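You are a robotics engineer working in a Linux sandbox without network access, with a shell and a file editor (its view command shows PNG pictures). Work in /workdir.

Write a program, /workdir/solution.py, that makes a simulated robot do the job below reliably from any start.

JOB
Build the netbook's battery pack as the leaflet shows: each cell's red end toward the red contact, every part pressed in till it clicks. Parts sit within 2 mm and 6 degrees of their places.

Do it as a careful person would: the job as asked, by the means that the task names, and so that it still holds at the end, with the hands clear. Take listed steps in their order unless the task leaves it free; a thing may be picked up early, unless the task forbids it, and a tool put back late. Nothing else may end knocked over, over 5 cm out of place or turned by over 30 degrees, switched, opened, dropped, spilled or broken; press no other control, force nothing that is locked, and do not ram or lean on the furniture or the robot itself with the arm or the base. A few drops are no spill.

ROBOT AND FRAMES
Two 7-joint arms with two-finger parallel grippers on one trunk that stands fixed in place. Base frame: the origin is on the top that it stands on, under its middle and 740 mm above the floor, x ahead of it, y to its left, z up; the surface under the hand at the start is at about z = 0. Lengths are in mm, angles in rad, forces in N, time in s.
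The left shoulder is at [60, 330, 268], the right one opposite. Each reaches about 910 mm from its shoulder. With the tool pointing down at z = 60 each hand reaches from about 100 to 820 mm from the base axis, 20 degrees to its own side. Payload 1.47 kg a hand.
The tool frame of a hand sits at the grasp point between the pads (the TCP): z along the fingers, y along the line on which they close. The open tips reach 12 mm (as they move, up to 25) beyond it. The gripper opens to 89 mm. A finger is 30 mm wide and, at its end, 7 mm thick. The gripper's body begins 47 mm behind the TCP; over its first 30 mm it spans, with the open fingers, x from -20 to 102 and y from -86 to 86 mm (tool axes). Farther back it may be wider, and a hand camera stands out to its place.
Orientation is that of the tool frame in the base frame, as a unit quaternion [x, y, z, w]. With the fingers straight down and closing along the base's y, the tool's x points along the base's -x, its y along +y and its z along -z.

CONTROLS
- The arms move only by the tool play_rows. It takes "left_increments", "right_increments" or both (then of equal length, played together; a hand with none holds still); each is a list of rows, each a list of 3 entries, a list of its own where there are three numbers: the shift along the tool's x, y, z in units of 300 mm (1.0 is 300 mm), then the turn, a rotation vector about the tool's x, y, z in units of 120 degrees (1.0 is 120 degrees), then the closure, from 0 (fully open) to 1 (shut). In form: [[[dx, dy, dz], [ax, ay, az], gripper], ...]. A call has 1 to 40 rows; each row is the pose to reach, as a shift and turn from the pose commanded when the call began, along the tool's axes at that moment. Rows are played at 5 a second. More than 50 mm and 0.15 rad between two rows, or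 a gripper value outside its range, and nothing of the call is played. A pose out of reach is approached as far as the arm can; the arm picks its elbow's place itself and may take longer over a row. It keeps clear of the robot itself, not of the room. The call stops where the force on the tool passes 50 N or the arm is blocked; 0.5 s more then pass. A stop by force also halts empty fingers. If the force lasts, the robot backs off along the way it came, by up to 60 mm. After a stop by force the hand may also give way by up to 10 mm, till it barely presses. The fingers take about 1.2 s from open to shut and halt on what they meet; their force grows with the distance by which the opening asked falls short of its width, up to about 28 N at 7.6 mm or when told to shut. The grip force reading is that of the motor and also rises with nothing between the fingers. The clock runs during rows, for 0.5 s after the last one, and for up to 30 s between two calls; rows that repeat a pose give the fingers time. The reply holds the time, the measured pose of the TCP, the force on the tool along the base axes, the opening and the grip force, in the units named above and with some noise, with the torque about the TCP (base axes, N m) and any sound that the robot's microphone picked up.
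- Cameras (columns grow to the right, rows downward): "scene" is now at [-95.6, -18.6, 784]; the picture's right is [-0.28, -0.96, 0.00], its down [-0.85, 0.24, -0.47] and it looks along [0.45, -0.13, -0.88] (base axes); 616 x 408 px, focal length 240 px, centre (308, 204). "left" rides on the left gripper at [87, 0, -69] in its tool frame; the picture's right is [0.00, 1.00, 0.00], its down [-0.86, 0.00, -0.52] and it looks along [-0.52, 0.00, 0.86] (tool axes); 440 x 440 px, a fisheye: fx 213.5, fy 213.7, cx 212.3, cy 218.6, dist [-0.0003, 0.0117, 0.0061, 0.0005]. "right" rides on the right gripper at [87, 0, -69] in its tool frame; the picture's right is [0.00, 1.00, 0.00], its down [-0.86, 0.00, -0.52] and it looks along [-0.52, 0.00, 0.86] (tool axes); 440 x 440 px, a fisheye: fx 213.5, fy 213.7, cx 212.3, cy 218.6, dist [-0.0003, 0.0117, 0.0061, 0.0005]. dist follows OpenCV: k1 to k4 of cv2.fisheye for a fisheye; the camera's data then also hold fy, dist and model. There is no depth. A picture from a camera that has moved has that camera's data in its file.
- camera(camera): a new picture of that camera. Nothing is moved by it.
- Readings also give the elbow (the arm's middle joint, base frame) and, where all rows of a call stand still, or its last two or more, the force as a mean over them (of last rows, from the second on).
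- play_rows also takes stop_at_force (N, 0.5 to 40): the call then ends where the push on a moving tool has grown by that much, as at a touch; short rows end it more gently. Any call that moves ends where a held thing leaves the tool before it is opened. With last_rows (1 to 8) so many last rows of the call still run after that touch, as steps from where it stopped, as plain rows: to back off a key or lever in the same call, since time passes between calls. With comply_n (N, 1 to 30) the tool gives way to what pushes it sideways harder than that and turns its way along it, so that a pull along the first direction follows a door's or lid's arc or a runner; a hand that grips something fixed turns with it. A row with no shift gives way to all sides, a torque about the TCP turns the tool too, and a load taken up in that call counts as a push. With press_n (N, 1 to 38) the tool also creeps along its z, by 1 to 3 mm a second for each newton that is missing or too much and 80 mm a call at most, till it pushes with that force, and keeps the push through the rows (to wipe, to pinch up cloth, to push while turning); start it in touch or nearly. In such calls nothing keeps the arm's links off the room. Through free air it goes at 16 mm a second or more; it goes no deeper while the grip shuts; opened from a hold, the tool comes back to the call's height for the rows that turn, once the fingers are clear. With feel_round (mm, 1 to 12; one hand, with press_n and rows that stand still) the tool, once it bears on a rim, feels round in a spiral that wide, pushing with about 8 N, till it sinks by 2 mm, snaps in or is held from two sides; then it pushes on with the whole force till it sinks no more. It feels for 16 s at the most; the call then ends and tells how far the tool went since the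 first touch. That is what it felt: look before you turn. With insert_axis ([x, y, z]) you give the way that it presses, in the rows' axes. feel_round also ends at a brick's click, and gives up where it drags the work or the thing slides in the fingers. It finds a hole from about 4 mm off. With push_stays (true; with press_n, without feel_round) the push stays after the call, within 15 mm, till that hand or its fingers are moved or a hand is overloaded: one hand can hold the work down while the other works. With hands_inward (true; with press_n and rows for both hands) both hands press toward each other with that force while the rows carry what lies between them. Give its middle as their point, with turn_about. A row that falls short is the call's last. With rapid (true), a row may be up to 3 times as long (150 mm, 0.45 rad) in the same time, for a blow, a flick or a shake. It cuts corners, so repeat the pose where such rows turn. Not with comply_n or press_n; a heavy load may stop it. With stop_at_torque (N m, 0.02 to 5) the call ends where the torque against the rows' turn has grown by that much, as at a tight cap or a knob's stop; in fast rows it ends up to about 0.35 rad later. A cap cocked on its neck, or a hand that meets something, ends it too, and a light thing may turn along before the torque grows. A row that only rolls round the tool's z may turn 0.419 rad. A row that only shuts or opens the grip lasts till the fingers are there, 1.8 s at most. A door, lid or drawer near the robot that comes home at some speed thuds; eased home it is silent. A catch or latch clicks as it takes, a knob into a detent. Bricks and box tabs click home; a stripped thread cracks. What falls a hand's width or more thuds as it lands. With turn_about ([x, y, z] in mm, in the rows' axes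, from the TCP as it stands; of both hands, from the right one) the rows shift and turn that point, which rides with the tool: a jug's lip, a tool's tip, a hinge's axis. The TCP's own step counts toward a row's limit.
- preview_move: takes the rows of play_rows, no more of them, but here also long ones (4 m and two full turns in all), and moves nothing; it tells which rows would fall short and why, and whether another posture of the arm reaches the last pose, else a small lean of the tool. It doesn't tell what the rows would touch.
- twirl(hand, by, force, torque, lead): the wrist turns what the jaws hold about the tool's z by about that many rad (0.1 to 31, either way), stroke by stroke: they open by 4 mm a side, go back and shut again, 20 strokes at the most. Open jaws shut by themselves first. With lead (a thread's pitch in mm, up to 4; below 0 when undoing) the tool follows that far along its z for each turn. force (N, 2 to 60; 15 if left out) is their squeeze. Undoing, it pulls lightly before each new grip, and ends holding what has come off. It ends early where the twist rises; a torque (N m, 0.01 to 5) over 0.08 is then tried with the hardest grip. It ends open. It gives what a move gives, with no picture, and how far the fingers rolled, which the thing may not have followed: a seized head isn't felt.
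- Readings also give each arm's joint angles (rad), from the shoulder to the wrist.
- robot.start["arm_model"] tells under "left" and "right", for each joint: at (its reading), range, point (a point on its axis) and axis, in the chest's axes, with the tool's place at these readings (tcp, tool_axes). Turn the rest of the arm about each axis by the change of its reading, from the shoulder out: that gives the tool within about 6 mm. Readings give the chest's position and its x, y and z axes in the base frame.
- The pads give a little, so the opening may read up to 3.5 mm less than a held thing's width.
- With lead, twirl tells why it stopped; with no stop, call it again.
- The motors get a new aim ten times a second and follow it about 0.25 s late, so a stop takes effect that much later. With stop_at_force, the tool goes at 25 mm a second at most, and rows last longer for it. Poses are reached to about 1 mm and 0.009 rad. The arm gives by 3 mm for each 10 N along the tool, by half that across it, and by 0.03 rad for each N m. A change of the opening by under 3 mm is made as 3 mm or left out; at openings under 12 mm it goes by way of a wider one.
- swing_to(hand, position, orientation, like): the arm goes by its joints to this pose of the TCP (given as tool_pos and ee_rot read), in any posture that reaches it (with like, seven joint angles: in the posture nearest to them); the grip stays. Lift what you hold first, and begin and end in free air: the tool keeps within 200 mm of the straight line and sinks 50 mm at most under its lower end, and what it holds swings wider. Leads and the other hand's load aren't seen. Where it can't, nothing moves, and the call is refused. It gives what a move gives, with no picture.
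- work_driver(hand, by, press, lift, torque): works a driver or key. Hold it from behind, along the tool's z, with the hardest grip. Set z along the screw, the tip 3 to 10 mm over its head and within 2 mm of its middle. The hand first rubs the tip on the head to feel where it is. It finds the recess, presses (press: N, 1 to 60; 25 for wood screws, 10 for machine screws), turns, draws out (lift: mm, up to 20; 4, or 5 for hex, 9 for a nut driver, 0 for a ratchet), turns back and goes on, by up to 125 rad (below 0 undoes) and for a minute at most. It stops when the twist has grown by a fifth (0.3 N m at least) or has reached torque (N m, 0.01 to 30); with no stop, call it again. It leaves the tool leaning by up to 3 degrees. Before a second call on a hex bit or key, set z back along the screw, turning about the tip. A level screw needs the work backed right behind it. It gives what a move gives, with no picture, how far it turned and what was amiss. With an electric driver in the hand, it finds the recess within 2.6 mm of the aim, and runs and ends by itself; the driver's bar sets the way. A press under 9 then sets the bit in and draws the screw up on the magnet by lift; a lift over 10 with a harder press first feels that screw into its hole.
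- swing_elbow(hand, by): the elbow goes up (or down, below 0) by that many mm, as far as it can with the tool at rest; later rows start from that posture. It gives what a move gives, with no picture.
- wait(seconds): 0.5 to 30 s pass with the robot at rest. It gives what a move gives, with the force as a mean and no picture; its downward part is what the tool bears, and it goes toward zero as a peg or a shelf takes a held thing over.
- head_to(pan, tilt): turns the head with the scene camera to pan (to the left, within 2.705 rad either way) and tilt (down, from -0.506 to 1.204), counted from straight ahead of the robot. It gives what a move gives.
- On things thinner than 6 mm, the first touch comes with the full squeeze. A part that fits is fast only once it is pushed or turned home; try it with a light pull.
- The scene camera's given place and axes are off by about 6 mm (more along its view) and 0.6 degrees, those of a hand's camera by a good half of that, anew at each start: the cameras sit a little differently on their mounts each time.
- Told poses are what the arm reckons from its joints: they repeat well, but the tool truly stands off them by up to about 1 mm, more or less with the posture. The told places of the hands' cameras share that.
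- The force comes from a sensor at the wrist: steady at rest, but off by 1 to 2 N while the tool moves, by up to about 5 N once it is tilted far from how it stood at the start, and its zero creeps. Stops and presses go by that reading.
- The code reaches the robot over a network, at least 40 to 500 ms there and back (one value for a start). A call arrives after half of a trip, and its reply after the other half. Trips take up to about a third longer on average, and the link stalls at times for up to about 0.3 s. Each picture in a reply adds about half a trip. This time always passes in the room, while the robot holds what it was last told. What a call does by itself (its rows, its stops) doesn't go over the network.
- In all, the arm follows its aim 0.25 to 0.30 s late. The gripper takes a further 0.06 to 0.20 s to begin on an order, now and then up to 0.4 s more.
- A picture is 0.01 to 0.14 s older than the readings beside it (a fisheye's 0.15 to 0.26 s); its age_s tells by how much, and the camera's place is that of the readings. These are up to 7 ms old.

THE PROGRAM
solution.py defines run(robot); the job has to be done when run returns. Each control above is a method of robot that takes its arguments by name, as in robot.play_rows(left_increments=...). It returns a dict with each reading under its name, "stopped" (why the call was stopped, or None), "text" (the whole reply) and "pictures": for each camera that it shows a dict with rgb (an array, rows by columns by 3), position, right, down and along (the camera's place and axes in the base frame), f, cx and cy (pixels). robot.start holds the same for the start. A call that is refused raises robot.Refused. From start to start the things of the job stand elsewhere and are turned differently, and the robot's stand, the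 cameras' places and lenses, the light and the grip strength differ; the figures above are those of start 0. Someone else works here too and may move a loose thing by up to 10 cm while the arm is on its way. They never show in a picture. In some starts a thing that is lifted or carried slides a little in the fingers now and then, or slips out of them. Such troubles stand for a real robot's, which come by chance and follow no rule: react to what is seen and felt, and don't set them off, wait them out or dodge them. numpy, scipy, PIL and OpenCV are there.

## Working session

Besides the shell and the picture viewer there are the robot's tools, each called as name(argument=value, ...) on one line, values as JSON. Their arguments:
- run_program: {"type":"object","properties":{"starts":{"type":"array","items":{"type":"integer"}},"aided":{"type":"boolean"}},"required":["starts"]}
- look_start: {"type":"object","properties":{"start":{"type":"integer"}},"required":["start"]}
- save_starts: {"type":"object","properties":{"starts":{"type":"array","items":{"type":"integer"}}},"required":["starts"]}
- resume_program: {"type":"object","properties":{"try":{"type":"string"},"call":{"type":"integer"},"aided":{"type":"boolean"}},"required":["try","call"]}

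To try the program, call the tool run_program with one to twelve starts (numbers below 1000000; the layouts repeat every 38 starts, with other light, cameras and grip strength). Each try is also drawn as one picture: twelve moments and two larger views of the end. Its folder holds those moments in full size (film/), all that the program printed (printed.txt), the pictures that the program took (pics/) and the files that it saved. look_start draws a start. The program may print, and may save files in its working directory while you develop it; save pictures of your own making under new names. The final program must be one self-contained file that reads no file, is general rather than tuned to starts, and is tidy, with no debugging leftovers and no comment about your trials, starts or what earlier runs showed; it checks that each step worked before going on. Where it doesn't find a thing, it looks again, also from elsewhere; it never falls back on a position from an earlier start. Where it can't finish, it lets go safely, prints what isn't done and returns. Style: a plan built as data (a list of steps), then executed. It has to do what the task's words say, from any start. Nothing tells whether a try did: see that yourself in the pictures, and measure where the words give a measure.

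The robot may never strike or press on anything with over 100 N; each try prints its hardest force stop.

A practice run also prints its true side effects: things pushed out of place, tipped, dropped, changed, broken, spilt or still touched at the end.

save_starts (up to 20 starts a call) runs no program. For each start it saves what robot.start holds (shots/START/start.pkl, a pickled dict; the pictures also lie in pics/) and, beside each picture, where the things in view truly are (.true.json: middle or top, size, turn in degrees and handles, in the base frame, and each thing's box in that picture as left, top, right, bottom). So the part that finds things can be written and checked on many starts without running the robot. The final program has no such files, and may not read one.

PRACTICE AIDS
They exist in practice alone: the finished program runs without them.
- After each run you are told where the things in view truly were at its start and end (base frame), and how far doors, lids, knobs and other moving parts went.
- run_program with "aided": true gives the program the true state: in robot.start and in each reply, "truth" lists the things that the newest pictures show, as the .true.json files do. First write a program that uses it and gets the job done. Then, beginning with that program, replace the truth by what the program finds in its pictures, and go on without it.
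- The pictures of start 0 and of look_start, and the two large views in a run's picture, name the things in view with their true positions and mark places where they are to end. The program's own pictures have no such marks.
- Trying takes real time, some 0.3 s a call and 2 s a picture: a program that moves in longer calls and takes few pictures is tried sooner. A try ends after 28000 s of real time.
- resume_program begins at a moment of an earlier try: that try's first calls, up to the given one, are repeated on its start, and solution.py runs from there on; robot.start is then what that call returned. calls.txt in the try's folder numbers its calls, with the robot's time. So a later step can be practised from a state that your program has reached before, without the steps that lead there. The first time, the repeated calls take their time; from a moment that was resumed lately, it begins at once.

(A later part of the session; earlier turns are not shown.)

run_program(starts=[76,77,78,80,83,86,88,89,94,97,106,111], aided=true)

```text
start 76: the program ran to its end; ended at 693 s after 349 calls; force stops 0; side effects: none; picture: runs/026_start76/film.png
truly, at the start (base frame, mm): black contact middle [365.0, 25.0, 25.0], turned -90.0 degrees; link contact middle [255.0, 8.0, 15.0], turned -149.0 degrees; link contact middle [385.0, 228.0, 15.0], turned 90.0 degrees; red contact middle [333.0, 157.0, 15.0], turned 36.0 degrees; lithium cell middle [374.0, -340.0, 26.0], turned -90.0 degrees; lithium cell middle [452.0, -419.0, 18.0], turned 176.0 degrees; lithium cell middle [299.0, -340.0, 26.0], turned -90.0 degrees; lithium cell middle [250.0, -508.0, 21.0], turned 130.0 degrees; lithium cell middle [156.0, -35.0, 21.0], turned 74.0 degrees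; lithium cell middle [169.0, -514.0, 21.0], turned -15.0 degrees; protection board middle [266.0, 253.0, 3.0], turned 3.0 degrees; blade connector middle [127.0, 38.0, 3.0], turned 90.0 degrees; battery lid middle [390.0, -145.0, 19.0], turned -90.0 degrees; battery leaflet middle [565.0, -130.0, 133.0], turned -90.0 degrees; battery shell middle [280.0, -145.0, 23.0], turned -90.0 degrees; green work board middle [290.0, -145.0, 10.0], turned -90.0 degrees
truly, at the end (base frame, mm): black contact middle [365.0, 25.0, 25.0], turned -90.0 degrees; link contact middle [255.0, 8.0, 15.0], turned -149.0 degrees; link contact middle [385.0, 228.0, 15.0], turned 90.0 degrees; red contact middle [333.0, 157.0, 15.0], turned 36.0 degrees; lithium cell middle [374.0, -340.0, 26.0], turned -90.0 degrees; lithium cell middle [452.0, -419.0, 18.0], turned 176.0 degrees; lithium cell middle [299.0, -340.0, 26.0], turned -90.0 degrees; lithium cell middle [250.0, -508.0, 21.0], turned 130.0 degrees; lithium cell middle [156.0, -35.0, 21.0], turned 74.0 degrees; lithium cell middle [169.0, -514.0, 21.0], turned -15.0 degrees; protection board middle [266.0, 253.0, 3.0], turned 3.0 degrees; blade connector middle [127.0, 38.0, 3.0], turned 90.0 degrees; battery lid middle [390.0, -145.0, 19.0], turned -90.0 degrees; battery shell middle [280.0, -145.0, 23.0], turned -90.0 degrees; green work board middle [290.0, -145.0, 10.0], turned -90.0 degrees
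protection board: there is no room for the fingers at the protection board
protection board: there is no room for the fingers at the protection board
protection board: there is no room for the fingers at the protection board
protection board: there is no room for the fingers at the protection board
protection board: there is no room for the fingers at the protection board
protection board: there is no room for the fingers at the protection board
protection board: there is no room for the fingers at the protection board
protection board: there is no room for the fingers at the protection board
protection board: there is no room for the fingers at the protection board
protection board: there is no room for the fingers at the protection board
protection board: there is no room for the fingers at the protection board
protection board: there is no room for the fingers at the protection board
protection board: there is no room for the fingers at the protection board
protection board: there is no room for the fingers at the protection board
protection board: the left arm cannot make way
protection board: the left arm cannot make way
protection board: the left arm cannot make way
protection board: the left arm cannot make way
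protection board: the left arm cannot make way
protection board: the left arm cannot make way
not done: protection board, blade connector, black contact, red contact, left link, right link, left back cell, middle back cell, right back cell, left front cell, middle front cell, right front cell, lid

start 77: the program ran to its end; ended at 1272 s after 688 calls; force stops 0; side effects: none; picture: runs/026_start77/film.png
truly, at the start (base frame, mm): black contact middle [482.0, 209.0, 15.0], turned 8.0 degrees; link contact middle [430.0, 202.0, 15.0], turned 74.0 degrees; link contact middle [348.0, 360.0, 15.0], turned 52.0 degrees; red contact middle [455.0, 377.0, 15.0], turned 49.0 degrees; lithium cell middle [400.0, -201.0, 21.0], turned 109.0 degrees; lithium cell middle [452.0, -364.0, 21.0], turned 119.0 degrees; lithium cell middle [466.0, -189.0, 21.0], turned 108.0 degrees; lithium cell middle [294.0, -323.0, 21.0], turned -112.0 degrees; lithium cell middle [137.0, -42.0, 9.0], turned -30.0 degrees; lithium cell middle [236.0, -309.0, 21.0], turned -78.0 degrees; protection board middle [325.0, 250.0, 25.0], turned -90.0 degrees; blade connector middle [269.0, -32.0, 15.0], turned 64.0 degrees; battery lid middle [440.0, 5.0, 19.0], turned -90.0 degrees; battery shell middle [330.0, 5.0, 23.0], turned -90.0 degrees; green work board middle [340.0, 5.0, 10.0], turned -90.0 degrees; battery leaflet middle [614.0, 29.0, 133.0], turned -89.0 degrees
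truly, at the end (base frame, mm): black contact middle [335.0, 113.0, 24.0], turned -90.0 degrees; link contact middle [430.0, 202.0, 15.0], turned 74.0 degrees; link contact middle [348.0, 360.0, 15.0], turned 52.0 degrees; red contact middle [455.0, 377.0, 15.0], turned 49.0 degrees; lithium cell middle [400.0, -201.0, 21.0], turned 109.0 degrees; lithium cell middle [452.0, -364.0, 21.0], turned 119.0 degrees; lithium cell middle [466.0, -189.0, 21.0], turned 108.0 degrees; lithium cell middle [294.0, -323.0, 21.0], turned -112.0 degrees; lithium cell middle [137.0, -42.0, 9.0], turned -30.0 degrees; lithium cell middle [237.0, -309.0, 21.0], turned -78.0 degrees; protection board middle [308.0, 30.0, 24.0], turned -90.0 degrees; blade connector middle [308.0, -67.0, 24.0], turned -89.0 degrees; battery lid middle [440.0, 5.0, 19.0], turned -90.0 degrees
protection board: pressed in
blade connector: pressed in
black contact: the black contact did not click
black contact: there is no room for the fingers at the black contact
black contact: the black contact did not click
black contact: there is no room for the fingers at the black contact
black contact: there is no room for the fingers at the black contact
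black contact: the black contact is no longer where it was
black contact: no black contact is to be seen
black contact: no black contact is to be seen
black contact: no black contact is to be seen
black contact: no black contact is to be seen
black contact: no black contact is to be seen
black contact: the black contact is no longer where it was
black contact: the black contact did not click
black contact: there is no room for the fingers at the black contact
black contact: there is no room for the fingers at the black contact
black contact: there is no room for the fingers at the black contact
black contact: the black contact is no longer where it was
black contact: the black contact is no longer where it was
not done: black contact, red contact, left link, right link, left back cell, middle back cell, right back cell, left front cell, middle front cell, right front cell, lid

start 78: the program ran to its end; ended at 1239 s after 753 calls; force stops 1, the hardest at 50 N; side effects: none; picture: runs/026_start78/film.png
truly, at the start (base frame, mm): black contact middle [416.0, 148.0, 15.0], turned -106.0 degrees; link contact middle [358.0, 137.0, 15.0], turned -21.0 degrees; link contact middle [417.0, 248.0, 15.0], turned -108.0 degrees; red contact middle [325.0, 293.0, 15.0], turned -157.0 degrees; lithium cell middle [424.0, -240.0, 26.0], turned -90.0 degrees; lithium cell middle [392.0, -313.0, 21.0], turned 118.0 degrees; lithium cell middle [349.0, -240.0, 26.0], turned -90.0 degrees; lithium cell middle [488.0, -394.0, 21.0], turned 151.0 degrees; lithium cell middle [175.0, -166.0, 9.0], turned -83.0 degrees; lithium cell middle [227.0, -402.0, 21.0], turned 9.0 degrees; protection board middle [440.0, 203.0, 15.0], turned 5.0 degrees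; blade connector middle [264.0, -27.0, 15.0], turned -37.0 degrees; battery lid middle [440.0, -45.0, 19.0], turned -90.0 degrees; battery shell middle [330.0, -45.0, 23.0], turned -90.0 degrees; battery leaflet middle [605.0, -45.0, 133.0], turned -90.0 degrees; green work board middle [340.0, -45.0, 10.0], turned -90.0 degrees
truly, at the end (base frame, mm): black contact middle [336.0, 62.0, 24.0], turned -90.0 degrees; link contact middle [336.0, -9.0, 24.0], turned -90.0 degrees; link contact middle [336.0, -81.0, 24.0], turned -90.0 degrees; red contact middle [335.0, -152.0, 24.0], turned 90.0 degrees; lithium cell middle [347.0, -45.0, 23.0], turned -90.0 degrees; lithium cell middle [325.0, 27.0, 23.0], turned -90.0 degrees; lithium cell middle [347.0, -116.0, 23.0], turned -90.0 degrees; lithium cell middle [324.0, -116.0, 23.0], turned -90.0 degrees; lithium cell middle [325.0, -45.0, 23.0], turned -90.0 degrees; lithium cell middle [347.0, 27.0, 23.0], turned -90.0 degrees; battery lid middle [330.0, -45.0, 29.0], turned -90.0 degrees
protection board: the protection board slipped out of the left hand
protection board: pressed in
blade connector: pressed in
black contact: pressed in
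red contact: pressed in
left link: pressed in
right link: pressed in
left back cell: the right hand cannot get there
left back cell: the right hand cannot get there
left back cell: the right hand cannot get there
left back cell: pressed in
middle back cell: pressed in
right back cell: pressed in
left front cell: pressed in
middle front cell: pressed in
right front cell: pressed in
lid: pressed in

start 80: the program ran to its end; ended at 1105 s after 754 calls; force stops 0; side effects: none; picture: runs/026_start80/film.png
truly, at the start (base frame, mm): black contact middle [461.0, 106.0, 15.0], turned -76.0 degrees; link contact middle [470.0, 173.0, 15.0], turned -51.0 degrees; link contact middle [378.0, 234.0, 15.0], turned 130.0 degrees; red contact middle [304.0, 245.0, 15.0], turned -170.0 degrees; lithium cell middle [416.0, -202.0, 21.0], turned -4.0 degrees; lithium cell middle [313.0, -357.0, 21.0], turned 88.0 degrees; lithium cell middle [349.0, -240.0, 26.0], turned -90.0 degrees; lithium cell middle [411.0, -454.0, 9.0], turned -4.0 degrees; lithium cell middle [193.0, -180.0, 21.0], turned -109.0 degrees; lithium cell middle [208.0, -371.0, 21.0], turned 117.0 degrees; protection board middle [339.0, 331.0, 15.0], turned -8.0 degrees; blade connector middle [176.0, 95.0, 3.0], turned -95.0 degrees; battery lid middle [440.0, -45.0, 19.0], turned -90.0 degrees; battery leaflet middle [615.0, -49.0, 133.0], turned -90.0 degrees; battery shell middle [330.0, -45.0, 23.0], turned -90.0 degrees; green work board middle [340.0, -45.0, 10.0], turned -90.0 degrees
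truly, at the end (base frame, mm): black contact middle [336.0, 62.0, 24.0], turned -90.0 degrees; link contact middle [336.0, -9.0, 24.0], turned 90.0 degrees; link contact middle [336.0, -81.0, 24.0], turned 90.0 degrees; red contact middle [336.0, -152.0, 24.0], turned 89.0 degrees; lithium cell middle [325.0, -117.0, 23.0], turned -89.0 degrees; lithium cell middle [347.0, 26.0, 23.0], turned -90.0 degrees; lithium cell middle [325.0, -45.0, 23.0], turned -90.0 degrees; lithium cell middle [347.0, -117.0, 23.0], turned -90.0 degrees; lithium cell middle [347.0, -45.0, 23.0], turned -90.0 degrees; lithium cell middle [325.0, 26.0, 23.0], turned -91.0 degrees; battery lid middle [330.0, -45.0, 29.0], turned -90.0 degrees
protection board: pressed in
blade connector: pressed in
black contact: pressed in
red contact: pressed in
left link: pressed in
right link: pressed in
left back cell: pressed in
middle back cell: the right hand cannot get there
middle back cell: the right hand cannot get there
middle back cell: the right hand cannot get there
middle back cell: pressed in
right back cell: pressed in
left front cell: pressed in
middle front cell: pressed in
right front cell: pressed in
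lid: pressed in

start 83: the program ran to its end; ended at 2044 s after 1094 calls; force stops 0; side effects: none; picture: runs/026_start83/film.png
truly, at the start (base frame, mm): black contact middle [326.0, 125.0, 15.0], turned 74.0 degrees; link contact middle [415.0, 175.0, 25.0], turned -90.0 degrees; link contact middle [364.0, 251.0, 15.0], turned 13.0 degrees; red contact middle [481.0, 323.0, 15.0], turned 40.0 degrees; lithium cell middle [426.0, -240.0, 26.0], turned -90.0 degrees; lithium cell middle [423.0, -389.0, 24.0], turned 86.0 degrees; lithium cell middle [329.0, -206.0, 21.0], turned -154.0 degrees; lithium cell middle [485.0, -334.0, 21.0], turned 81.0 degrees; lithium cell middle [235.0, 26.0, 21.0], turned 75.0 degrees; lithium cell middle [215.0, -368.0, 21.0], turned -29.0 degrees; protection board middle [328.0, 347.0, 13.0], turned 37.0 degrees; blade connector middle [270.0, -66.0, 15.0], turned 170.0 degrees; battery lid middle [440.0, -45.0, 19.0], turned -90.0 degrees; battery leaflet middle [605.0, -45.0, 133.0], turned -90.0 degrees; battery shell middle [330.0, -45.0, 23.0], turned -90.0 degrees; green work board middle [340.0, -45.0, 10.0], turned -90.0 degrees
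truly, at the end (base frame, mm): black contact middle [335.0, 62.0, 24.0], turned 90.0 degrees; link contact middle [335.0, -9.0, 24.0], turned -90.0 degrees; link contact middle [336.0, -81.0, 24.0], turned -91.0 degrees; red contact middle [336.0, -152.0, 24.0], turned 90.0 degrees; lithium cell middle [324.0, -45.0, 23.0], turned -90.0 degrees; lithium cell middle [346.0, 26.0, 23.0], turned -90.0 degrees; lithium cell middle [325.0, -117.0, 23.0], turned -90.0 degrees; lithium cell middle [347.0, -45.0, 23.0], turned -90.0 degrees; lithium cell middle [324.0, 26.0, 23.0], turned -89.0 degrees; lithium cell middle [347.0, -117.0, 23.0], turned -90.0 degrees; battery lid middle [330.0, -45.0, 29.0], turned -90.0 degrees
protection board: the protection board has to be turned round
protection board: the protection board slipped out of the right hand
protection board: the hands find no place to meet
protection board: the protection board has to be turned round
protection board: pressed in
blade connector: pressed in
black contact: the black contact slipped out of the right hand
black contact: the black contact slipped out of the right hand
black contact: pressed in
red contact: pressed in
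left link: pressed in
right link: pressed in
left back cell: pressed in
middle back cell: pressed in
right back cell: the right hand cannot get there
right back cell: the right hand cannot get there
right back cell: the right hand cannot get there
right back cell: the left hand cannot get there
right back cell: the left hand cannot get there
right back cell: the left hand cannot get there
right back cell: pressed in
left front cell: pressed in
middle front cell: pressed in
right front cell: pressed in
lid: pressed in

start 86: the program ran to its end; ended at 234 s after 169 calls; force stops 0; side effects: none; picture: runs/026_start86/film.png
truly, at the start (base frame, mm): black contact middle [291.0, 65.0, 15.0], turned -118.0 degrees; link contact middle [420.0, 53.0, 15.0], turned -61.0 degrees; link contact middle [415.0, 301.0, 10.0], turned 88.0 degrees; red contact middle [350.0, 247.0, 15.0], turned 103.0 degrees; lithium cell middle [374.0, -290.0, 26.0], turned -90.0 degrees; lithium cell middle [345.0, -405.0, 21.0], turned 86.0 degrees; lithium cell middle [299.0, -290.0, 26.0], turned -90.0 degrees; lithium cell middle [426.0, -356.0, 21.0], turned -4.0 degrees; lithium cell middle [167.0, -327.0, 21.0], turned -83.0 degrees; lithium cell middle [188.0, -205.0, 21.0], turned -65.0 degrees; protection board middle [283.0, 287.0, 15.0], turned 111.0 degrees; blade connector middle [200.0, 189.0, 15.0], turned 86.0 degrees; battery lid middle [390.0, -95.0, 19.0], turned -90.0 degrees; battery leaflet middle [557.0, -91.0, 133.0], turned -89.0 degrees; battery shell middle [280.0, -95.0, 23.0], turned -90.0 degrees; green work board middle [290.0, -95.0, 10.0], turned -90.0 degrees
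truly, at the end (base frame, mm): black contact middle [291.0, 65.0, 15.0], turned -118.0 degrees; link contact middle [420.0, 53.0, 15.0], turned -61.0 degrees; link contact middle [415.0, 301.0, 10.0], turned 88.0 degrees; red contact middle [350.0, 247.0, 15.0], turned 103.0 degrees; lithium cell middle [374.0, -290.0, 26.0], turned -90.0 degrees; lithium cell middle [345.0, -405.0, 21.0], turned 86.0 degrees; lithium cell middle [299.0, -290.0, 26.0], turned -90.0 degrees; lithium cell middle [426.0, -356.0, 21.0], turned -4.0 degrees; lithium cell middle [167.0, -327.0, 21.0], turned -83.0 degrees; lithium cell middle [188.0, -205.0, 21.0], turned -65.0 degrees; protection board middle [180.0, -35.0, 15.0], turned -90.0 degrees; blade connector middle [200.0, 189.0, 15.0], turned 86.0 degrees; battery lid middle [390.0, -95.0, 19.0], turned -90.0 degrees; battery shell middle [280.0, -95.0, 23.0], turned -90.0 degrees; green work board middle [290.0, -95.0, 10.0], turned -90.0 degrees; battery leaflet middle [557.0, -91.0, 133.0], turned -89.0 degrees
protection board: the hands find no place to meet
protection board: the hands find no place to meet
protection board: the hands find no place to meet
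protection board: the left arm cannot make way
protection board: the left arm cannot make way
protection board: the left arm cannot make way
protection board: the left arm cannot make way
protection board: the left arm cannot make way
protection board: the left arm cannot make way
protection board: the left arm cannot make way
protection board: the left arm cannot make way
protection board: the left arm cannot make way
protection board: the left arm cannot make way
protection board: the left arm cannot make way
protection board: the left arm cannot make way
protection board: the left arm cannot make way
protection board: the left arm cannot make way
protection board: the left arm cannot make way
not done: protection board, blade connector, black contact, red contact, left link, right link, left back cell, middle back cell, right back cell, left front cell, middle front cell, right front cell, lid

start 88: the program ran to its end; ended at 1547 s after 928 calls; force stops 0; side effects: none; picture: runs/026_start88/film.png
truly, at the start (base frame, mm): black contact middle [303.0, 97.0, 15.0], turned -46.0 degrees; link contact middle [450.0, 30.0, 10.0], turned -1.0 degrees; link contact middle [440.0, 248.0, 15.0], turned -5.0 degrees; red contact middle [383.0, 276.0, 15.0], turned 83.0 degrees; lithium cell middle [340.0, -222.0, 21.0], turned 165.0 degrees; lithium cell middle [386.0, -450.0, 21.0], turned 3.0 degrees; lithium cell middle [265.0, -289.0, 21.0], turned 89.0 degrees; lithium cell middle [322.0, -453.0, 21.0], turned -93.0 degrees; lithium cell middle [157.0, -421.0, 21.0], turned -152.0 degrees; lithium cell middle [116.0, -223.0, 9.0], turned -63.0 degrees; protection board middle [296.0, 237.0, 15.0], turned 133.0 degrees; blade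 connector middle [199.0, -35.0, 15.0], turned 58.0 degrees; battery lid middle [390.0, -95.0, 19.0], turned -90.0 degrees; battery leaflet middle [556.0, -86.0, 133.0], turned -90.0 degrees; battery shell middle [280.0, -95.0, 23.0], turned -90.0 degrees; green work board middle [290.0, -95.0, 10.0], turned -90.0 degrees
truly, at the end (base frame, mm): black contact middle [286.0, 12.0, 24.0], turned -90.0 degrees; link contact middle [286.0, -131.0, 24.0], turned -91.0 degrees; link contact middle [286.0, -59.0, 24.0], turned -90.0 degrees; red contact middle [286.0, -202.0, 24.0], turned 89.0 degrees; lithium cell middle [297.0, -23.0, 23.0], turned -90.0 degrees; lithium cell middle [297.0, -95.0, 23.0], turned -90.0 degrees; lithium cell middle [275.0, -23.0, 23.0], turned -90.0 degrees; lithium cell middle [297.0, -166.0, 23.0], turned -90.0 degrees; lithium cell middle [275.0, -166.0, 23.0], turned -90.0 degrees; battery lid middle [280.0, -95.0, 29.0], turned -90.0 degrees
protection board: the protection board has to be turned round
protection board: pressed in
blade connector: pressed in
black contact: pressed in
red contact: the right hand cannot get there
red contact: pressed in
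left link: pressed in
right link: the hands find no place to meet
right link: the yellow contact did not click
right link: pressed in
left back cell: pressed in
middle back cell: pressed in
right back cell: pressed in
left front cell: the fingers missed the cell
left front cell: pressed in
middle front cell: the fingers missed the cell
middle front cell: the fingers missed the cell
middle front cell: the cell slipped out of the right hand
middle front cell: the fingers missed the cell
middle front cell: pressed in
right front cell: pressed in
lid: pressed in

start 89: the program ran to its end; ended at 1347 s after 754 calls; force stops 0; side effects: none; picture: runs/026_start89/film.png
truly, at the start (base frame, mm): black contact middle [363.0, 19.0, 15.0], turned 18.0 degrees; link contact middle [472.0, 6.0, 15.0], turned -159.0 degrees; link contact middle [497.0, 171.0, 11.0], turned 0.0 degrees; red contact middle [441.0, 249.0, 10.0], turned 90.0 degrees; lithium cell middle [469.0, -314.0, 21.0], turned 52.0 degrees; lithium cell middle [399.0, -365.0, 21.0], turned 100.0 degrees; lithium cell middle [349.0, -340.0, 26.0], turned -90.0 degrees; lithium cell middle [481.0, -385.0, 21.0], turned -11.0 degrees; lithium cell middle [201.0, -322.0, 21.0], turned 161.0 degrees; lithium cell middle [207.0, -235.0, 21.0], turned 71.0 degrees; protection board middle [325.0, 100.0, 25.0], turned -90.0 degrees; blade connector middle [269.0, -72.0, 15.0], turned -70.0 degrees; battery lid middle [440.0, -145.0, 19.0], turned -90.0 degrees; battery shell middle [330.0, -145.0, 23.0], turned -90.0 degrees; battery leaflet middle [605.0, -145.0, 133.0], turned -90.0 degrees; green work board middle [340.0, -145.0, 10.0], turned -90.0 degrees
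truly, at the end (base frame, mm): black contact middle [336.0, -38.0, 24.0], turned -90.0 degrees; link contact middle [336.0, -109.0, 24.0], turned -90.0 degrees; link contact middle [336.0, -181.0, 24.0], turned -90.0 degrees; red contact middle [335.0, -252.0, 24.0], turned 90.0 degrees; lithium cell middle [325.0, -145.0, 23.0], turned -90.0 degrees; lithium cell middle [324.0, -216.0, 23.0], turned -90.0 degrees; lithium cell middle [347.0, -145.0, 23.0], turned -90.0 degrees; lithium cell middle [346.0, -217.0, 23.0], turned -90.0 degrees; lithium cell middle [325.0, -73.0, 23.0], turned -90.0 degrees; lithium cell middle [347.0, -74.0, 23.0], turned -90.0 degrees; battery lid middle [330.0, -145.0, 29.0], turned -90.0 degrees
protection board: pressed in
blade connector: the blade connector has been moved
blade connector: pressed in
black contact: pressed in
red contact: pressed in
left link: pressed in
right link: pressed in
left back cell: the right hand cannot get there
left back cell: the right hand cannot get there
left back cell: pressed in
middle back cell: pressed in
right back cell: the cell slipped out of the right hand
right back cell: pressed in
left front cell: the right hand cannot get there
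left front cell: the right hand cannot get there
left front cell: pressed in
middle front cell: pressed in
right front cell: the right hand cannot get there
right front cell: the right hand cannot get there
right front cell: the right hand cannot get there
right front cell: pressed in
lid: pressed in

start 94: the program ran to its end; ended at 1833 s after 904 calls; force stops 0; side effects: none; picture: runs/026_start94/film.png
truly, at the start (base frame, mm): black contact middle [380.0, 174.0, 15.0], turned -1.0 degrees; link contact middle [415.0, 175.0, 25.0], turned -90.0 degrees; link contact middle [409.0, 340.0, 13.0], turned 90.0 degrees; red contact middle [374.0, 280.0, 15.0], turned -23.0 degrees; lithium cell middle [457.0, -210.0, 21.0], turned -116.0 degrees; lithium cell middle [437.0, -380.0, 21.0], turned -163.0 degrees; lithium cell middle [344.0, -182.0, 21.0], turned -162.0 degrees; lithium cell middle [411.0, -483.0, 9.0], turned -180.0 degrees; lithium cell middle [239.0, 59.0, 21.0], turned -49.0 degrees; lithium cell middle [201.0, -204.0, 21.0], turned -8.0 degrees; protection board middle [300.0, 225.0, 15.0], turned 78.0 degrees; blade connector middle [193.0, 163.0, 15.0], turned 160.0 degrees; battery lid middle [440.0, -45.0, 19.0], turned -90.0 degrees; battery leaflet middle [609.0, -41.0, 133.0], turned -91.0 degrees; battery shell middle [330.0, -45.0, 23.0], turned -90.0 degrees; green work board middle [340.0, -45.0, 10.0], turned -90.0 degrees
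truly, at the end (base frame, mm): black contact middle [380.0, 174.0, 15.0], turned -1.0 degrees; link contact middle [415.0, 175.0, 25.0], turned -90.0 degrees; link contact middle [409.0, 340.0, 12.0], turned 90.0 degrees; red contact middle [374.0, 280.0, 15.0], turned -24.0 degrees; lithium cell middle [457.0, -210.0, 21.0], turned -116.0 degrees; lithium cell middle [437.0, -380.0, 21.0], turned -163.0 degrees; lithium cell middle [344.0, -182.0, 21.0], turned -162.0 degrees; lithium cell middle [411.0, -483.0, 9.0], turned -180.0 degrees; lithium cell middle [239.0, 59.0, 21.0], turned -49.0 degrees; lithium cell middle [201.0, -204.0, 21.0], turned -8.0 degrees; protection board middle [307.0, -21.0, 24.0], turned 90.0 degrees; blade connector middle [193.0, 163.0, 15.0], turned 160.0 degrees; battery lid middle [440.0, -45.0, 19.0], turned -90.0 degrees
protection board: the protection board did not click
protection board: there is no room for the fingers at the protection board
protection board: the protection board is no longer where it was
protection board: no protection board is to be seen
protection board: there is no room for the fingers at the protection board
protection board: the protection board is no longer where it was
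protection board: no protection board is to be seen
protection board: no protection board is to be seen
protection board: no protection board is to be seen
protection board: no protection board is to be seen
protection board: there is no room for the fingers at the protection board
protection board: no protection board is to be seen
protection board: no protection board is to be seen
protection board: the protection board has been moved
protection board: the protection board slipped out of the right hand
protection board: the protection board is no longer where it was
protection board: no protection board is to be seen
protection board: no protection board is to be seen
not done: protection board, blade connector, black contact, red contact, left link, right link, left back cell, middle back cell, right back cell, left front cell, middle front cell, right front cell, lid

start 97: the program ran to its end; ended at 1242 s after 766 calls; force stops 1, the hardest at 50 N; side effects: none; picture: runs/026_start97/film.png
truly, at the start (base frame, mm): black contact middle [302.0, 126.0, 15.0], turned 29.0 degrees; link contact middle [464.0, 142.0, 15.0], turned 46.0 degrees; link contact middle [489.0, 316.0, 15.0], turned -28.0 degrees; red contact middle [407.0, 296.0, 15.0], turned 77.0 degrees; lithium cell middle [424.0, -240.0, 26.0], turned -90.0 degrees; lithium cell middle [639.0, -411.0, 9.0], turned -91.0 degrees; lithium cell middle [383.0, -214.0, 21.0], turned -65.0 degrees; lithium cell middle [461.0, -320.0, 21.0], turned 107.0 degrees; lithium cell middle [162.0, 7.0, 15.0], turned -166.0 degrees; lithium cell middle [230.0, -325.0, 21.0], turned 174.0 degrees; protection board middle [329.0, 310.0, 15.0], turned -34.0 degrees; blade connector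 middle [248.0, -37.0, 15.0], turned -5.0 degrees; battery lid middle [440.0, -45.0, 19.0], turned -90.0 degrees; battery shell middle [330.0, -45.0, 23.0], turned -90.0 degrees; green work board middle [340.0, -45.0, 10.0], turned -90.0 degrees; battery leaflet middle [613.0, -29.0, 133.0], turned -90.0 degrees
truly, at the end (base frame, mm): black contact middle [335.0, 62.0, 24.0], turned -90.0 degrees; link contact middle [336.0, -81.0, 24.0], turned 90.0 degrees; link contact middle [336.0, -9.0, 24.0], turned -89.0 degrees; red contact middle [336.0, -152.0, 24.0], turned 91.0 degrees; lithium cell middle [325.0, -116.0, 23.0], turned -90.0 degrees; lithium cell middle [347.0, 27.0, 23.0], turned -90.0 degrees; lithium cell middle [325.0, -45.0, 23.0], turned -90.0 degrees; lithium cell middle [347.0, -45.0, 23.0], turned -90.0 degrees; lithium cell middle [324.0, 27.0, 23.0], turned -89.0 degrees; lithium cell middle [347.0, -116.0, 23.0], turned -89.0 degrees; battery lid middle [330.0, -45.0, 29.0], turned -90.0 degrees
protection board: pressed in
blade connector: pressed in
black contact: pressed in
red contact: there is no room for the fingers at the red contact
red contact: the red contact is no longer where it was
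red contact: pressed in
left link: pressed in
right link: the fingers missed the yellow contact
right link: pressed in
left back cell: pressed in
middle back cell: pressed in
right back cell: the right hand cannot get there
right back cell: pressed in
left front cell: pressed in
middle front cell: pressed in
right front cell: pressed in
lid: pressed in

start 106: the program ran to its end; ended at 1314 s after 721 calls; force stops 0; side effects: none; picture: runs/026_start106/film.png
truly, at the start (base frame, mm): black contact middle [380.0, 99.0, 15.0], turned -56.0 degrees; link contact middle [462.0, 107.0, 15.0], turned -82.0 degrees; link contact middle [456.0, 296.0, 15.0], turned 90.0 degrees; red contact middle [333.0, 318.0, 15.0], turned 52.0 degrees; lithium cell middle [457.0, -253.0, 21.0], turned 63.0 degrees; lithium cell middle [469.0, -420.0, 21.0], turned 95.0 degrees; lithium cell middle [397.0, -223.0, 21.0], turned 107.0 degrees; lithium cell middle [296.0, -350.0, 21.0], turned 84.0 degrees; lithium cell middle [265.0, -106.0, 21.0], turned -97.0 degrees; lithium cell middle [164.0, -293.0, 9.0], turned -104.0 degrees; protection board middle [325.0, 200.0, 25.0], turned -90.0 degrees; blade connector middle [201.0, -62.0, 15.0], turned -55.0 degrees; battery lid middle [440.0, -45.0, 19.0], turned -90.0 degrees; battery shell middle [330.0, -45.0, 23.0], turned -90.0 degrees; green work board middle [340.0, -45.0, 10.0], turned -90.0 degrees; battery leaflet middle [607.0, -40.0, 133.0], turned -89.0 degrees
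truly, at the end (base frame, mm): black contact middle [336.0, 62.0, 24.0], turned 90.0 degrees; link contact middle [462.0, 107.0, 15.0], turned -82.0 degrees; link contact middle [456.0, 296.0, 15.0], turned 90.0 degrees; red contact middle [447.0, -39.0, 29.0], turned 0.0 degrees; lithium cell middle [457.0, -253.0, 21.0], turned 63.0 degrees; lithium cell middle [469.0, -420.0, 21.0], turned 95.0 degrees; lithium cell middle [397.0, -223.0, 21.0], turned 107.0 degrees; lithium cell middle [296.0, -350.0, 21.0], turned 84.0 degrees; lithium cell middle [265.0, -106.0, 21.0], turned -97.0 degrees; lithium cell middle [164.0, -293.0, 9.0], turned -104.0 degrees; protection board middle [308.0, -20.0, 24.0], turned -90.0 degrees; blade connector middle [307.0, -117.0, 24.0], turned -90.0 degrees; battery lid middle [440.0, -45.0, 19.0], turned -90.0 degrees
protection board: pressed in
blade connector: pressed in
black contact: pressed in
red contact: the red contact slipped out of the left hand
red contact: the red contact is no longer where it was
red contact: no red contact is to be seen
red contact: no red contact is to be seen
red contact: no red contact is to be seen
red contact: no red contact is to be seen
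red contact: no red contact is to be seen
red contact: no red contact is to be seen
red contact: no red contact is to be seen
red contact: no red contact is to be seen
red contact: no red contact is to be seen
red contact: no red contact is to be seen
red contact: no red contact is to be seen
red contact: no red contact is to be seen
red contact: no red contact is to be seen
red contact: no red contact is to be seen
red contact: no red contact is to be seen
red contact: no red contact is to be seen
red contact: no red contact is to be seen
not done: red contact, left link, right link, left back cell, middle back cell, right back cell, left front cell, middle front cell, right front cell, lid

start 111: the program ran to its end; ended at 1217 s after 626 calls; force stops 0; side effects: pack cell6 is still touched; picture: runs/026_start111/film.png
truly, at the start (base frame, mm): black contact middle [291.0, 137.0, 15.0], turned 156.0 degrees; link contact middle [426.0, 139.0, 15.0], turned 17.0 degrees; link contact middle [448.0, 230.0, 12.0], turned 0.0 degrees; red contact middle [379.0, 344.0, 11.0], turned 90.0 degrees; lithium cell middle [374.0, -240.0, 26.0], turned -90.0 degrees; lithium cell middle [451.0, -394.0, 18.0], turned 174.0 degrees; lithium cell middle [266.0, -249.0, 21.0], turned 88.0 degrees; lithium cell middle [355.0, -441.0, 9.0], turned 6.0 degrees; lithium cell middle [144.0, -195.0, 21.0], turned 119.0 degrees; lithium cell middle [45.0, -184.0, 9.0], turned -47.0 degrees; protection board middle [249.0, 301.0, 15.0], turned 57.0 degrees; blade connector middle [116.0, -16.0, 3.0], turned 95.0 degrees; battery lid middle [390.0, -45.0, 19.0], turned -90.0 degrees; battery leaflet middle [559.0, -34.0, 133.0], turned -91.0 degrees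; battery shell middle [280.0, -45.0, 23.0], turned -90.0 degrees; green work board middle [290.0, -45.0, 10.0], turned -90.0 degrees
truly, at the end (base frame, mm): black contact middle [285.0, 62.0, 24.0], turned -90.0 degrees; link contact middle [285.0, -10.0, 24.0], turned -90.0 degrees; link contact middle [285.0, -81.0, 24.0], turned 90.0 degrees; red contact middle [285.0, -153.0, 24.0], turned 90.0 degrees; lithium cell middle [296.0, -46.0, 23.0], turned -90.0 degrees; lithium cell middle [451.0, -395.0, 18.0], turned 174.0 degrees; lithium cell middle [296.0, 26.0, 23.0], turned -90.0 degrees; lithium cell middle [355.0, -441.0, 9.0], turned 6.0 degrees; lithium cell middle [143.0, -195.0, 21.0], turned 119.0 degrees; lithium cell middle [45.0, -184.0, 54.0], turned -47.0 degrees; protection board middle [257.0, -21.0, 24.0], turned -90.0 degrees; blade connector middle [257.0, -118.0, 24.0], turned -90.0 degrees; battery lid middle [390.0, -45.0, 19.0], turned -90.0 degrees; battery shell middle [280.0, -46.0, 23.0], turned -90.0 degrees; green work board middle [290.0, -45.0, 10.0], turned -90.0 degrees
protection board: pressed in
blade connector: pressed in
black contact: pressed in
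red contact: the red contact slipped out of the left hand
red contact: pressed in
left link: pressed in
right link: pressed in
left back cell: the right hand cannot get there
left back cell: the right hand cannot get there
left back cell: the right hand cannot get there
left back cell: pressed in
middle back cell: pressed in
right back cell: the right hand cannot get there
right back cell: the right hand cannot get there
right back cell: the right hand cannot get there
right back cell: the right hand cannot get there
right back cell: the right hand cannot get there
right back cell: the right hand cannot get there
right back cell: the right hand cannot get there
right back cell: the right hand cannot get there
right back cell: the right hand cannot get there
right back cell: the right hand cannot get there
right back cell: the right hand cannot get there
right back cell: the right hand cannot get there
right back cell: the right hand cannot get there
right back cell: the right hand cannot get there
right back cell: the right hand cannot get there
right back cell: the right hand cannot get there
right back cell: the right hand cannot get there
right back cell: the right hand cannot get there
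right back cell: the right hand cannot get there
not done: right back cell, left front cell, middle front cell, right front cell, lid
```

```bash
cd /workdir/runs; for s in 76 77 78 80 83 86 88 89 94 97 106 111; do echo $s $(tail -1 026_start$s/log.txt); done; grep -v "^#[0-9]* [0-9]*s    " 026_start76/log.txt | head -40 | cut -c1-230
```

```text
76 #349 693s end cpu 380
77 #688 1272s end cpu 470
78 #727 1239s end cpu 250
80 #700 1105s end cpu 239
83 #939 2044s end cpu 358
86 #107 234s end cpu 129
88 #894 1547s end cpu 306
89 #706 1347s end cpu 249
94 #903 1833s end cpu 993
97 #761 1241s end cpu 266
106 #721 1314s end cpu 501
111 #595 1217s end cpu 761
#0 0s find_bench 
#0 0s ===== protection board cpu 1
#0 0s take_stock 
#51 85s   find lid 0.87 [390.1, -145.2, 19.7] x[-0.0, -1.0, 0.0] z[-0.0, 0.0, 1.0] err[0.1, -0.2, 0.7] true yaw-90.0 tilt0 5s
#51 85s   find cell 0.88 [299.2, -339.6, 26.0] x[0.0, -1.0, 0.0] z[0.0, 0.0, 1.0] err[0.2, 0.4, 0.0] true yaw-90.0 tilt4 11s
#51 85s   find cell 0.81 [374.5, -339.7, 25.9] x[-0.0, -1.0, 0.0] z[0.0, 0.0, 1.0] err[0.5, 0.3, -0.1] true yaw-90.0 tilt4 11s
#51 85s   find cell 0.81 [155.8, -35.8, 21.5] x[0.26, 0.96, -0.01] z[0.0, 0.01, 1.0] err[-0.2, -0.8, 0.5] true yaw74.0 tilt27 11s
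#51 85s   find cell 0.77 [168.6, -514.6, 21.1] x[0.97, -0.25, 0.01] z[-0.01, 0.0, 1.0] err[-0.4, -0.6, 0.1] true yaw-15.0 tilt11 11s
#51 85s   find cell 0.77 [250.2, -508.3, 21.4] x[-0.64, 0.77, -0.0] z[-0.0, 0.0, 1.0] err[0.2, -0.3, 0.4] true yaw130.0 tilt11 11s
#51 85s   find cell 0.65 [450.8, -419.4, 20.0] x[-0.95, 0.05, 0.31] z[0.31, -0.02, 0.95] err[-1.2, -0.4, 2.0] true yaw176.0 tilt21 11s
#51 85s   find blade connector 0.38 [126.9, 37.9, 3.7] x[0.0, 1.0, 0.0] z[1.0, -0.0, -0.0] err[-0.1, -0.1, 0.7] true yaw90.0 tilt90 8s
#51 85s   find yellow contact 0.76 [254.6, 7.9, 15.3] x[-0.49, 0.87, -0.0] z[0.87, 0.49, 0.0] err[-0.4, -0.1, 0.3] true yaw-149.0 tilt90 10s
#51 85s   find yellow contact 0.65 [384.9, 228.5, 14.6] x[0.2, 0.98, -0.0] z[0.98, -0.2, -0.0] err[-0.1, 0.5, -0.4] true yaw90.0 tilt90 10s
#51 85s   find red contact 0.73 [333.3, 157.5, 15.0] x[-0.61, 0.79, 0.0] z[0.79, 0.61, 0.0] err[0.3, 0.5, -0.0] true yaw36.0 tilt90 9s
#51 85s   find black contact 0.45 [365.0, 25.1, 24.6] x[-1.0, -0.0, 0.0] z[0.0, 0.02, 1.0] err[0.0, 0.1, -0.4] true yaw-90.0 tilt0 10s
#51 85s   find protection board 0.51 [265.9, 253.0, 3.8] x[-1.0, -0.05, 0.0] z[-0.05, 1.0, 0.01] err[-0.1, -0.0, 0.8] true yaw3.0 tilt90 13s
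#51 85s locate left 
#58 123s   find protection board 0.71 [266.4, 253.3, 3.2] x[1.0, 0.05, -0.01] z[0.05, -1.0, -0.01] err[0.4, 0.3, 0.2] true yaw3.0 tilt90 2s
#58 123s pick left 
#58 123s SETBACK pick there is no room for the fingers at the protection board
#58 123s back_off 
#58 123s ===== protection board cpu 92
#58 123s locate left 
#65 135s   find protection board 0.75 [265.6, 253.1, 3.6] x[1.0, 0.06, 0.01] z[0.06, -1.0, -0.0] err[-0.4, 0.1, 0.6] true yaw3.0 tilt90 1s
#65 135s pick left 
#65 135s SETBACK pick there is no room for the fingers at the protection board
#65 135s back_off 
#65 135s ===== protection board cpu 95
#65 135s take_stock 
#115 209s   find lid 0.84 [390.2, -144.9, 19.5] x[-0.0, -1.0, 0.0] z[-0.01, 0.0, 1.0] err[0.2, 0.1, 0.5] true yaw-90.0 tilt0 3s
#115 209s   find cell 0.85 [299.4, -339.8, 25.9] x[-0.0, -1.0, 0.0] z[0.0, 0.0, 1.0] err[0.4, 0.2, -0.1] true yaw-90.0 tilt4 7s
#115 209s   find cell 0.82 [374.6, -339.7, 26.0] x[0.0, -1.0, 0.01] z[-0.0, 0.01, 1.0] err[0.6, 0.3, 0.0] true yaw-90.0 tilt4 7s
#115 209s   find cell 0.81 [155.8, -35.6, 21.4] x[0.26, 0.96, -0.0] z[0.0, 0.0, 1.0] err[-0.2, -0.6, 0.4] true yaw74.0 tilt27 7s
#115 209s   find cell 0.79 [250.8, -508.7, 21.1] x[-0.64, 0.76, -0.0] z[-0.0, 0.0, 1.0] err[0.8, -0.7, 0.1] true yaw130.0 tilt11 7s
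#115 209s   find cell 0.76 [169.4, -514.6, 20.9] x[0.97, -0.25, 0.0] z[-0.0, 0.0, 1.0] err[0.4, -0.6, -0.1] true yaw-15.0 tilt11 7s
#115 209s   find cell 0.62 [452.4, -417.3, 15.9] x[-0.95, 0.05, 0.31] z[0.31, -0.02, 0.95] err[0.4, 1.7, -2.1] true yaw176.0 tilt21 7s
#115 209s   find blade connector 0.43 [127.1, 38.2, 3.5] x[-0.01, 1.0, -0.0] z[1.0, 0.01, 0.0] err[0.1, 0.2, 0.5] true yaw90.0 tilt90 5s
#115 209s   find yellow contact 0.75 [254.8, 8.1, 15.2] x[-0.49, 0.87, -0.0] z[0.87, 0.49, 0.0] err[-0.2, 0.1, 0.2] true yaw-149.0 tilt90 8s
#115 209s   find yellow contact 0.63 [384.8, 228.3, 14.9] x[0.2, 0.98, -0.0] z[0.98, -0.2, 0.0] err[-0.2, 0.3, -0.1] true yaw90.0 tilt90 8s
#115 209s   find red contact 0.77 [333.6, 157.1, 15.3] x[-0.61, 0.8, 0.0] z[0.8, 0.61, -0.0] err[0.6, 0.1, 0.3] true yaw36.0 tilt90 7s
```

```bash
cd /workdir; cat g4.py lg.py off.py mos.py; ls runs/026_start76 | head -30
```

```text
"offline locate test on recorded runs: run call kind"
from lg import *
import sys,pack,time
KINDS={k.name:k for k in (LID,CELL,CONNECTOR,LINK,RED,BLACK,CIRCUIT)}
def case(run,n):
    pm=picmap(run); st=state(run,n); W=widths(run)
    l=next(l for l in open(run+'/log.txt') if l.startswith(f'#{n} ') and ' find ' in l)
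    m=re.match(r'#\d+ \d+s +find (.*?) [\d.]+ (\[.*?\]) .*err(\[.*?\]) true (.*)',l); kind=KINDS[m[1]]; true=np.array(eval(m[2]))-eval(m[3])
    cs=[c for c in pm if c<=n][-2:]; S=[shot(run,pm[c],st) for c in cs]
    for s,c in zip(S,cs): s.cover=s.told@gripper(W(c,pm[c].split('_')[1]))[:-1]
    B=Bench(); B.board,B.shell,B.leaflet=st['board'],st['shell'],st['leaflet']; B.things=[Thing(KINDS[a],p,s) for a,p,s in st['things']]
    th=min(B.loose(kind),key=lambda t:norm(place(t.pose)-true))
    return S,B,th,true,m[4]
if __name__=='__main__':
    ims=[]
    for a in sys.argv[1:]:
        run,n=a.split(':'); S,B,th,true,txt=case('runs/'+run,int(n)); t0=time.time()
        f=find(th.kind,S,B,B.region(place(th.pose),120),[t for t in B.things if t is not th],starts=[th.pose])
        if not f: print(a,'none'); continue
        sc,t=f[0]; th.pose=t.pose; ways=ways_to_pick(th,B); w=min(ways,key=lambda w:w.cost,default=None)
        print(a,f'{sc:.2f} err',place(t.pose)-true,'x',t.pose[:3,0],'z',t.pose[:3,2],txt[:22],f'{time.time()-t0:.1f}s',len(ways),w and (w.width,w.gap,round(w.cost,1),place(w.tool),(t.pose@w.tool)[:3,2]))
        ims+=[overlay(s,[th.kind.guess(t.pose,())],B.clutter([th]),centre=place(t.pose),r=70,size=400) for s in S]
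    ims+=[0*ims[0]]*(-len(ims)%4)
    cv2.imwrite('/tmp/a.png',np.vstack([np.hstack(ims[i:i+4]) for i in range(0,len(ims),4)])[...,::-1])
"run folder helpers: picmap (log call number -> picture name), widths, laststate"
from s1 import *
import re,os
def picmap(run):
    ps=sorted((os.path.basename(f)[:-4] for f in glob.glob(run+'/pics/*.png') if not os.path.basename(f).startswith('000')),key=lambda x:int(x.split('_')[0]))
    cs=[int(l.split()[0]) for l in open(run+'/calls.txt') if l.rstrip().endswith('camera')]
    return dict(zip(cs,ps))
def widths(run):
    w={'l':88.9,'r':88.9}; out={0:dict(w)}
    for l in open(run+'/log.txt'):
        m=re.match(r'#(\d+) \d+s +(rows|swing) ([lr]) .* w([\d.]+)',l)
        if m: w[m[3]]=float(m[4]); out[int(m[1])]=dict(w)
    return lambda n,side: out[max([k for k in out if k<=n])][side[0]]
def states(run): return sorted(glob.glob(run+'/state*.pkl'),key=lambda f:int(re.findall(r'state(\d+)',f)[0]))
def state(run,n=None): return pickle.load(open(states(run)[2] if n is None else [f for f in states(run) if int(re.findall(r'state(\d+)',f)[0])<=n][-1],'rb'))
"offline: builder on a kinematic robot from a saved state"
import pickle,numpy as np,time
from pack import *
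from fake import Fake
np.set_printoptions(suppress=True,linewidth=200,precision=2)
KINDS={k.name:k for k in (LID,CELL,CONNECTOR,LINK,RED,BLACK,CIRCUIT)}
def load(f,arms=None):
    st=pickle.load(open(f,'rb')); fk=Fake(0); fk.start=st['start']; fk.A={n:Arm(n,fk.start,None) for n in('left','right')}
    b=Builder(fk); B=b.bench; B.board,B.shell,B.leaflet=st['board'],st['shell'],st['leaflet']; B.things=[Thing(KINDS[n],p,s) for n,p,s in st['things']]
    for a,(m,p),(l,h,g,k),(T,j,w) in zip(b.arms,st['mounts'],st['hold'],arms or st['arms']):
        a.mount.pose,a.mount.prior=m,p; a.load=l and Thing(KINDS[l],np.eye(4)); a.held,a.grasped,a.asked=h,g,k
        for x in (a,fk.A[a.side]): x.joints=np.array(j); x.pose=a.tcp(x.joints) if T is None else T; x.width=w
    return b
import cv2,glob,sys,numpy as np
fs=[f for p in sys.argv[2:] for f in sorted(glob.glob(p))]; tiles=[]
for f in fs:
    im=cv2.imread(f)
    for i in range(0,im.shape[1],im.shape[0]):
        t=cv2.resize(im[:,i:i+im.shape[0]],(400,400)); cv2.putText(t,'/'.join(f.split('/')[-2:])[:-4].replace('start',''),(3,14),0,.45,(255,255,255),1); tiles.append(t)
n=int(sys.argv[1]); tiles+=[np.zeros_like(tiles[0])]*(-len(tiles)%n)
cv2.imwrite('/tmp/a.png',np.vstack([np.hstack(tiles[i:i+n]) for i in range(0,len(tiles),n)]))
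calls.txt
film
film.png
log.txt
ov0058_find.jpg
ov0065_find.jpg
ov0121_find.jpg
ov0129_find.jpg
ov0136_find.jpg
ov0190_find.jpg
ov0199_find.jpg
ov0206_find.jpg
ov0263_find.jpg
ov0271_find.jpg
ov0278_find.jpg
ov0333_find.jpg
ov0342_find.jpg
ov0349_find.jpg
pics
printed.txt
solution.py
state0.pkl
state121.pkl
state130.pkl
state136.pkl
state191.pkl
state199.pkl
state206.pkl
state263.pkl
state272.pkl
```

```bash
cd /workdir; python mos.py 4 'runs/026_start76/ov0058_find.jpg' 'runs/026_start76/ov0065_find.jpg'
```

```text
(no output)
```

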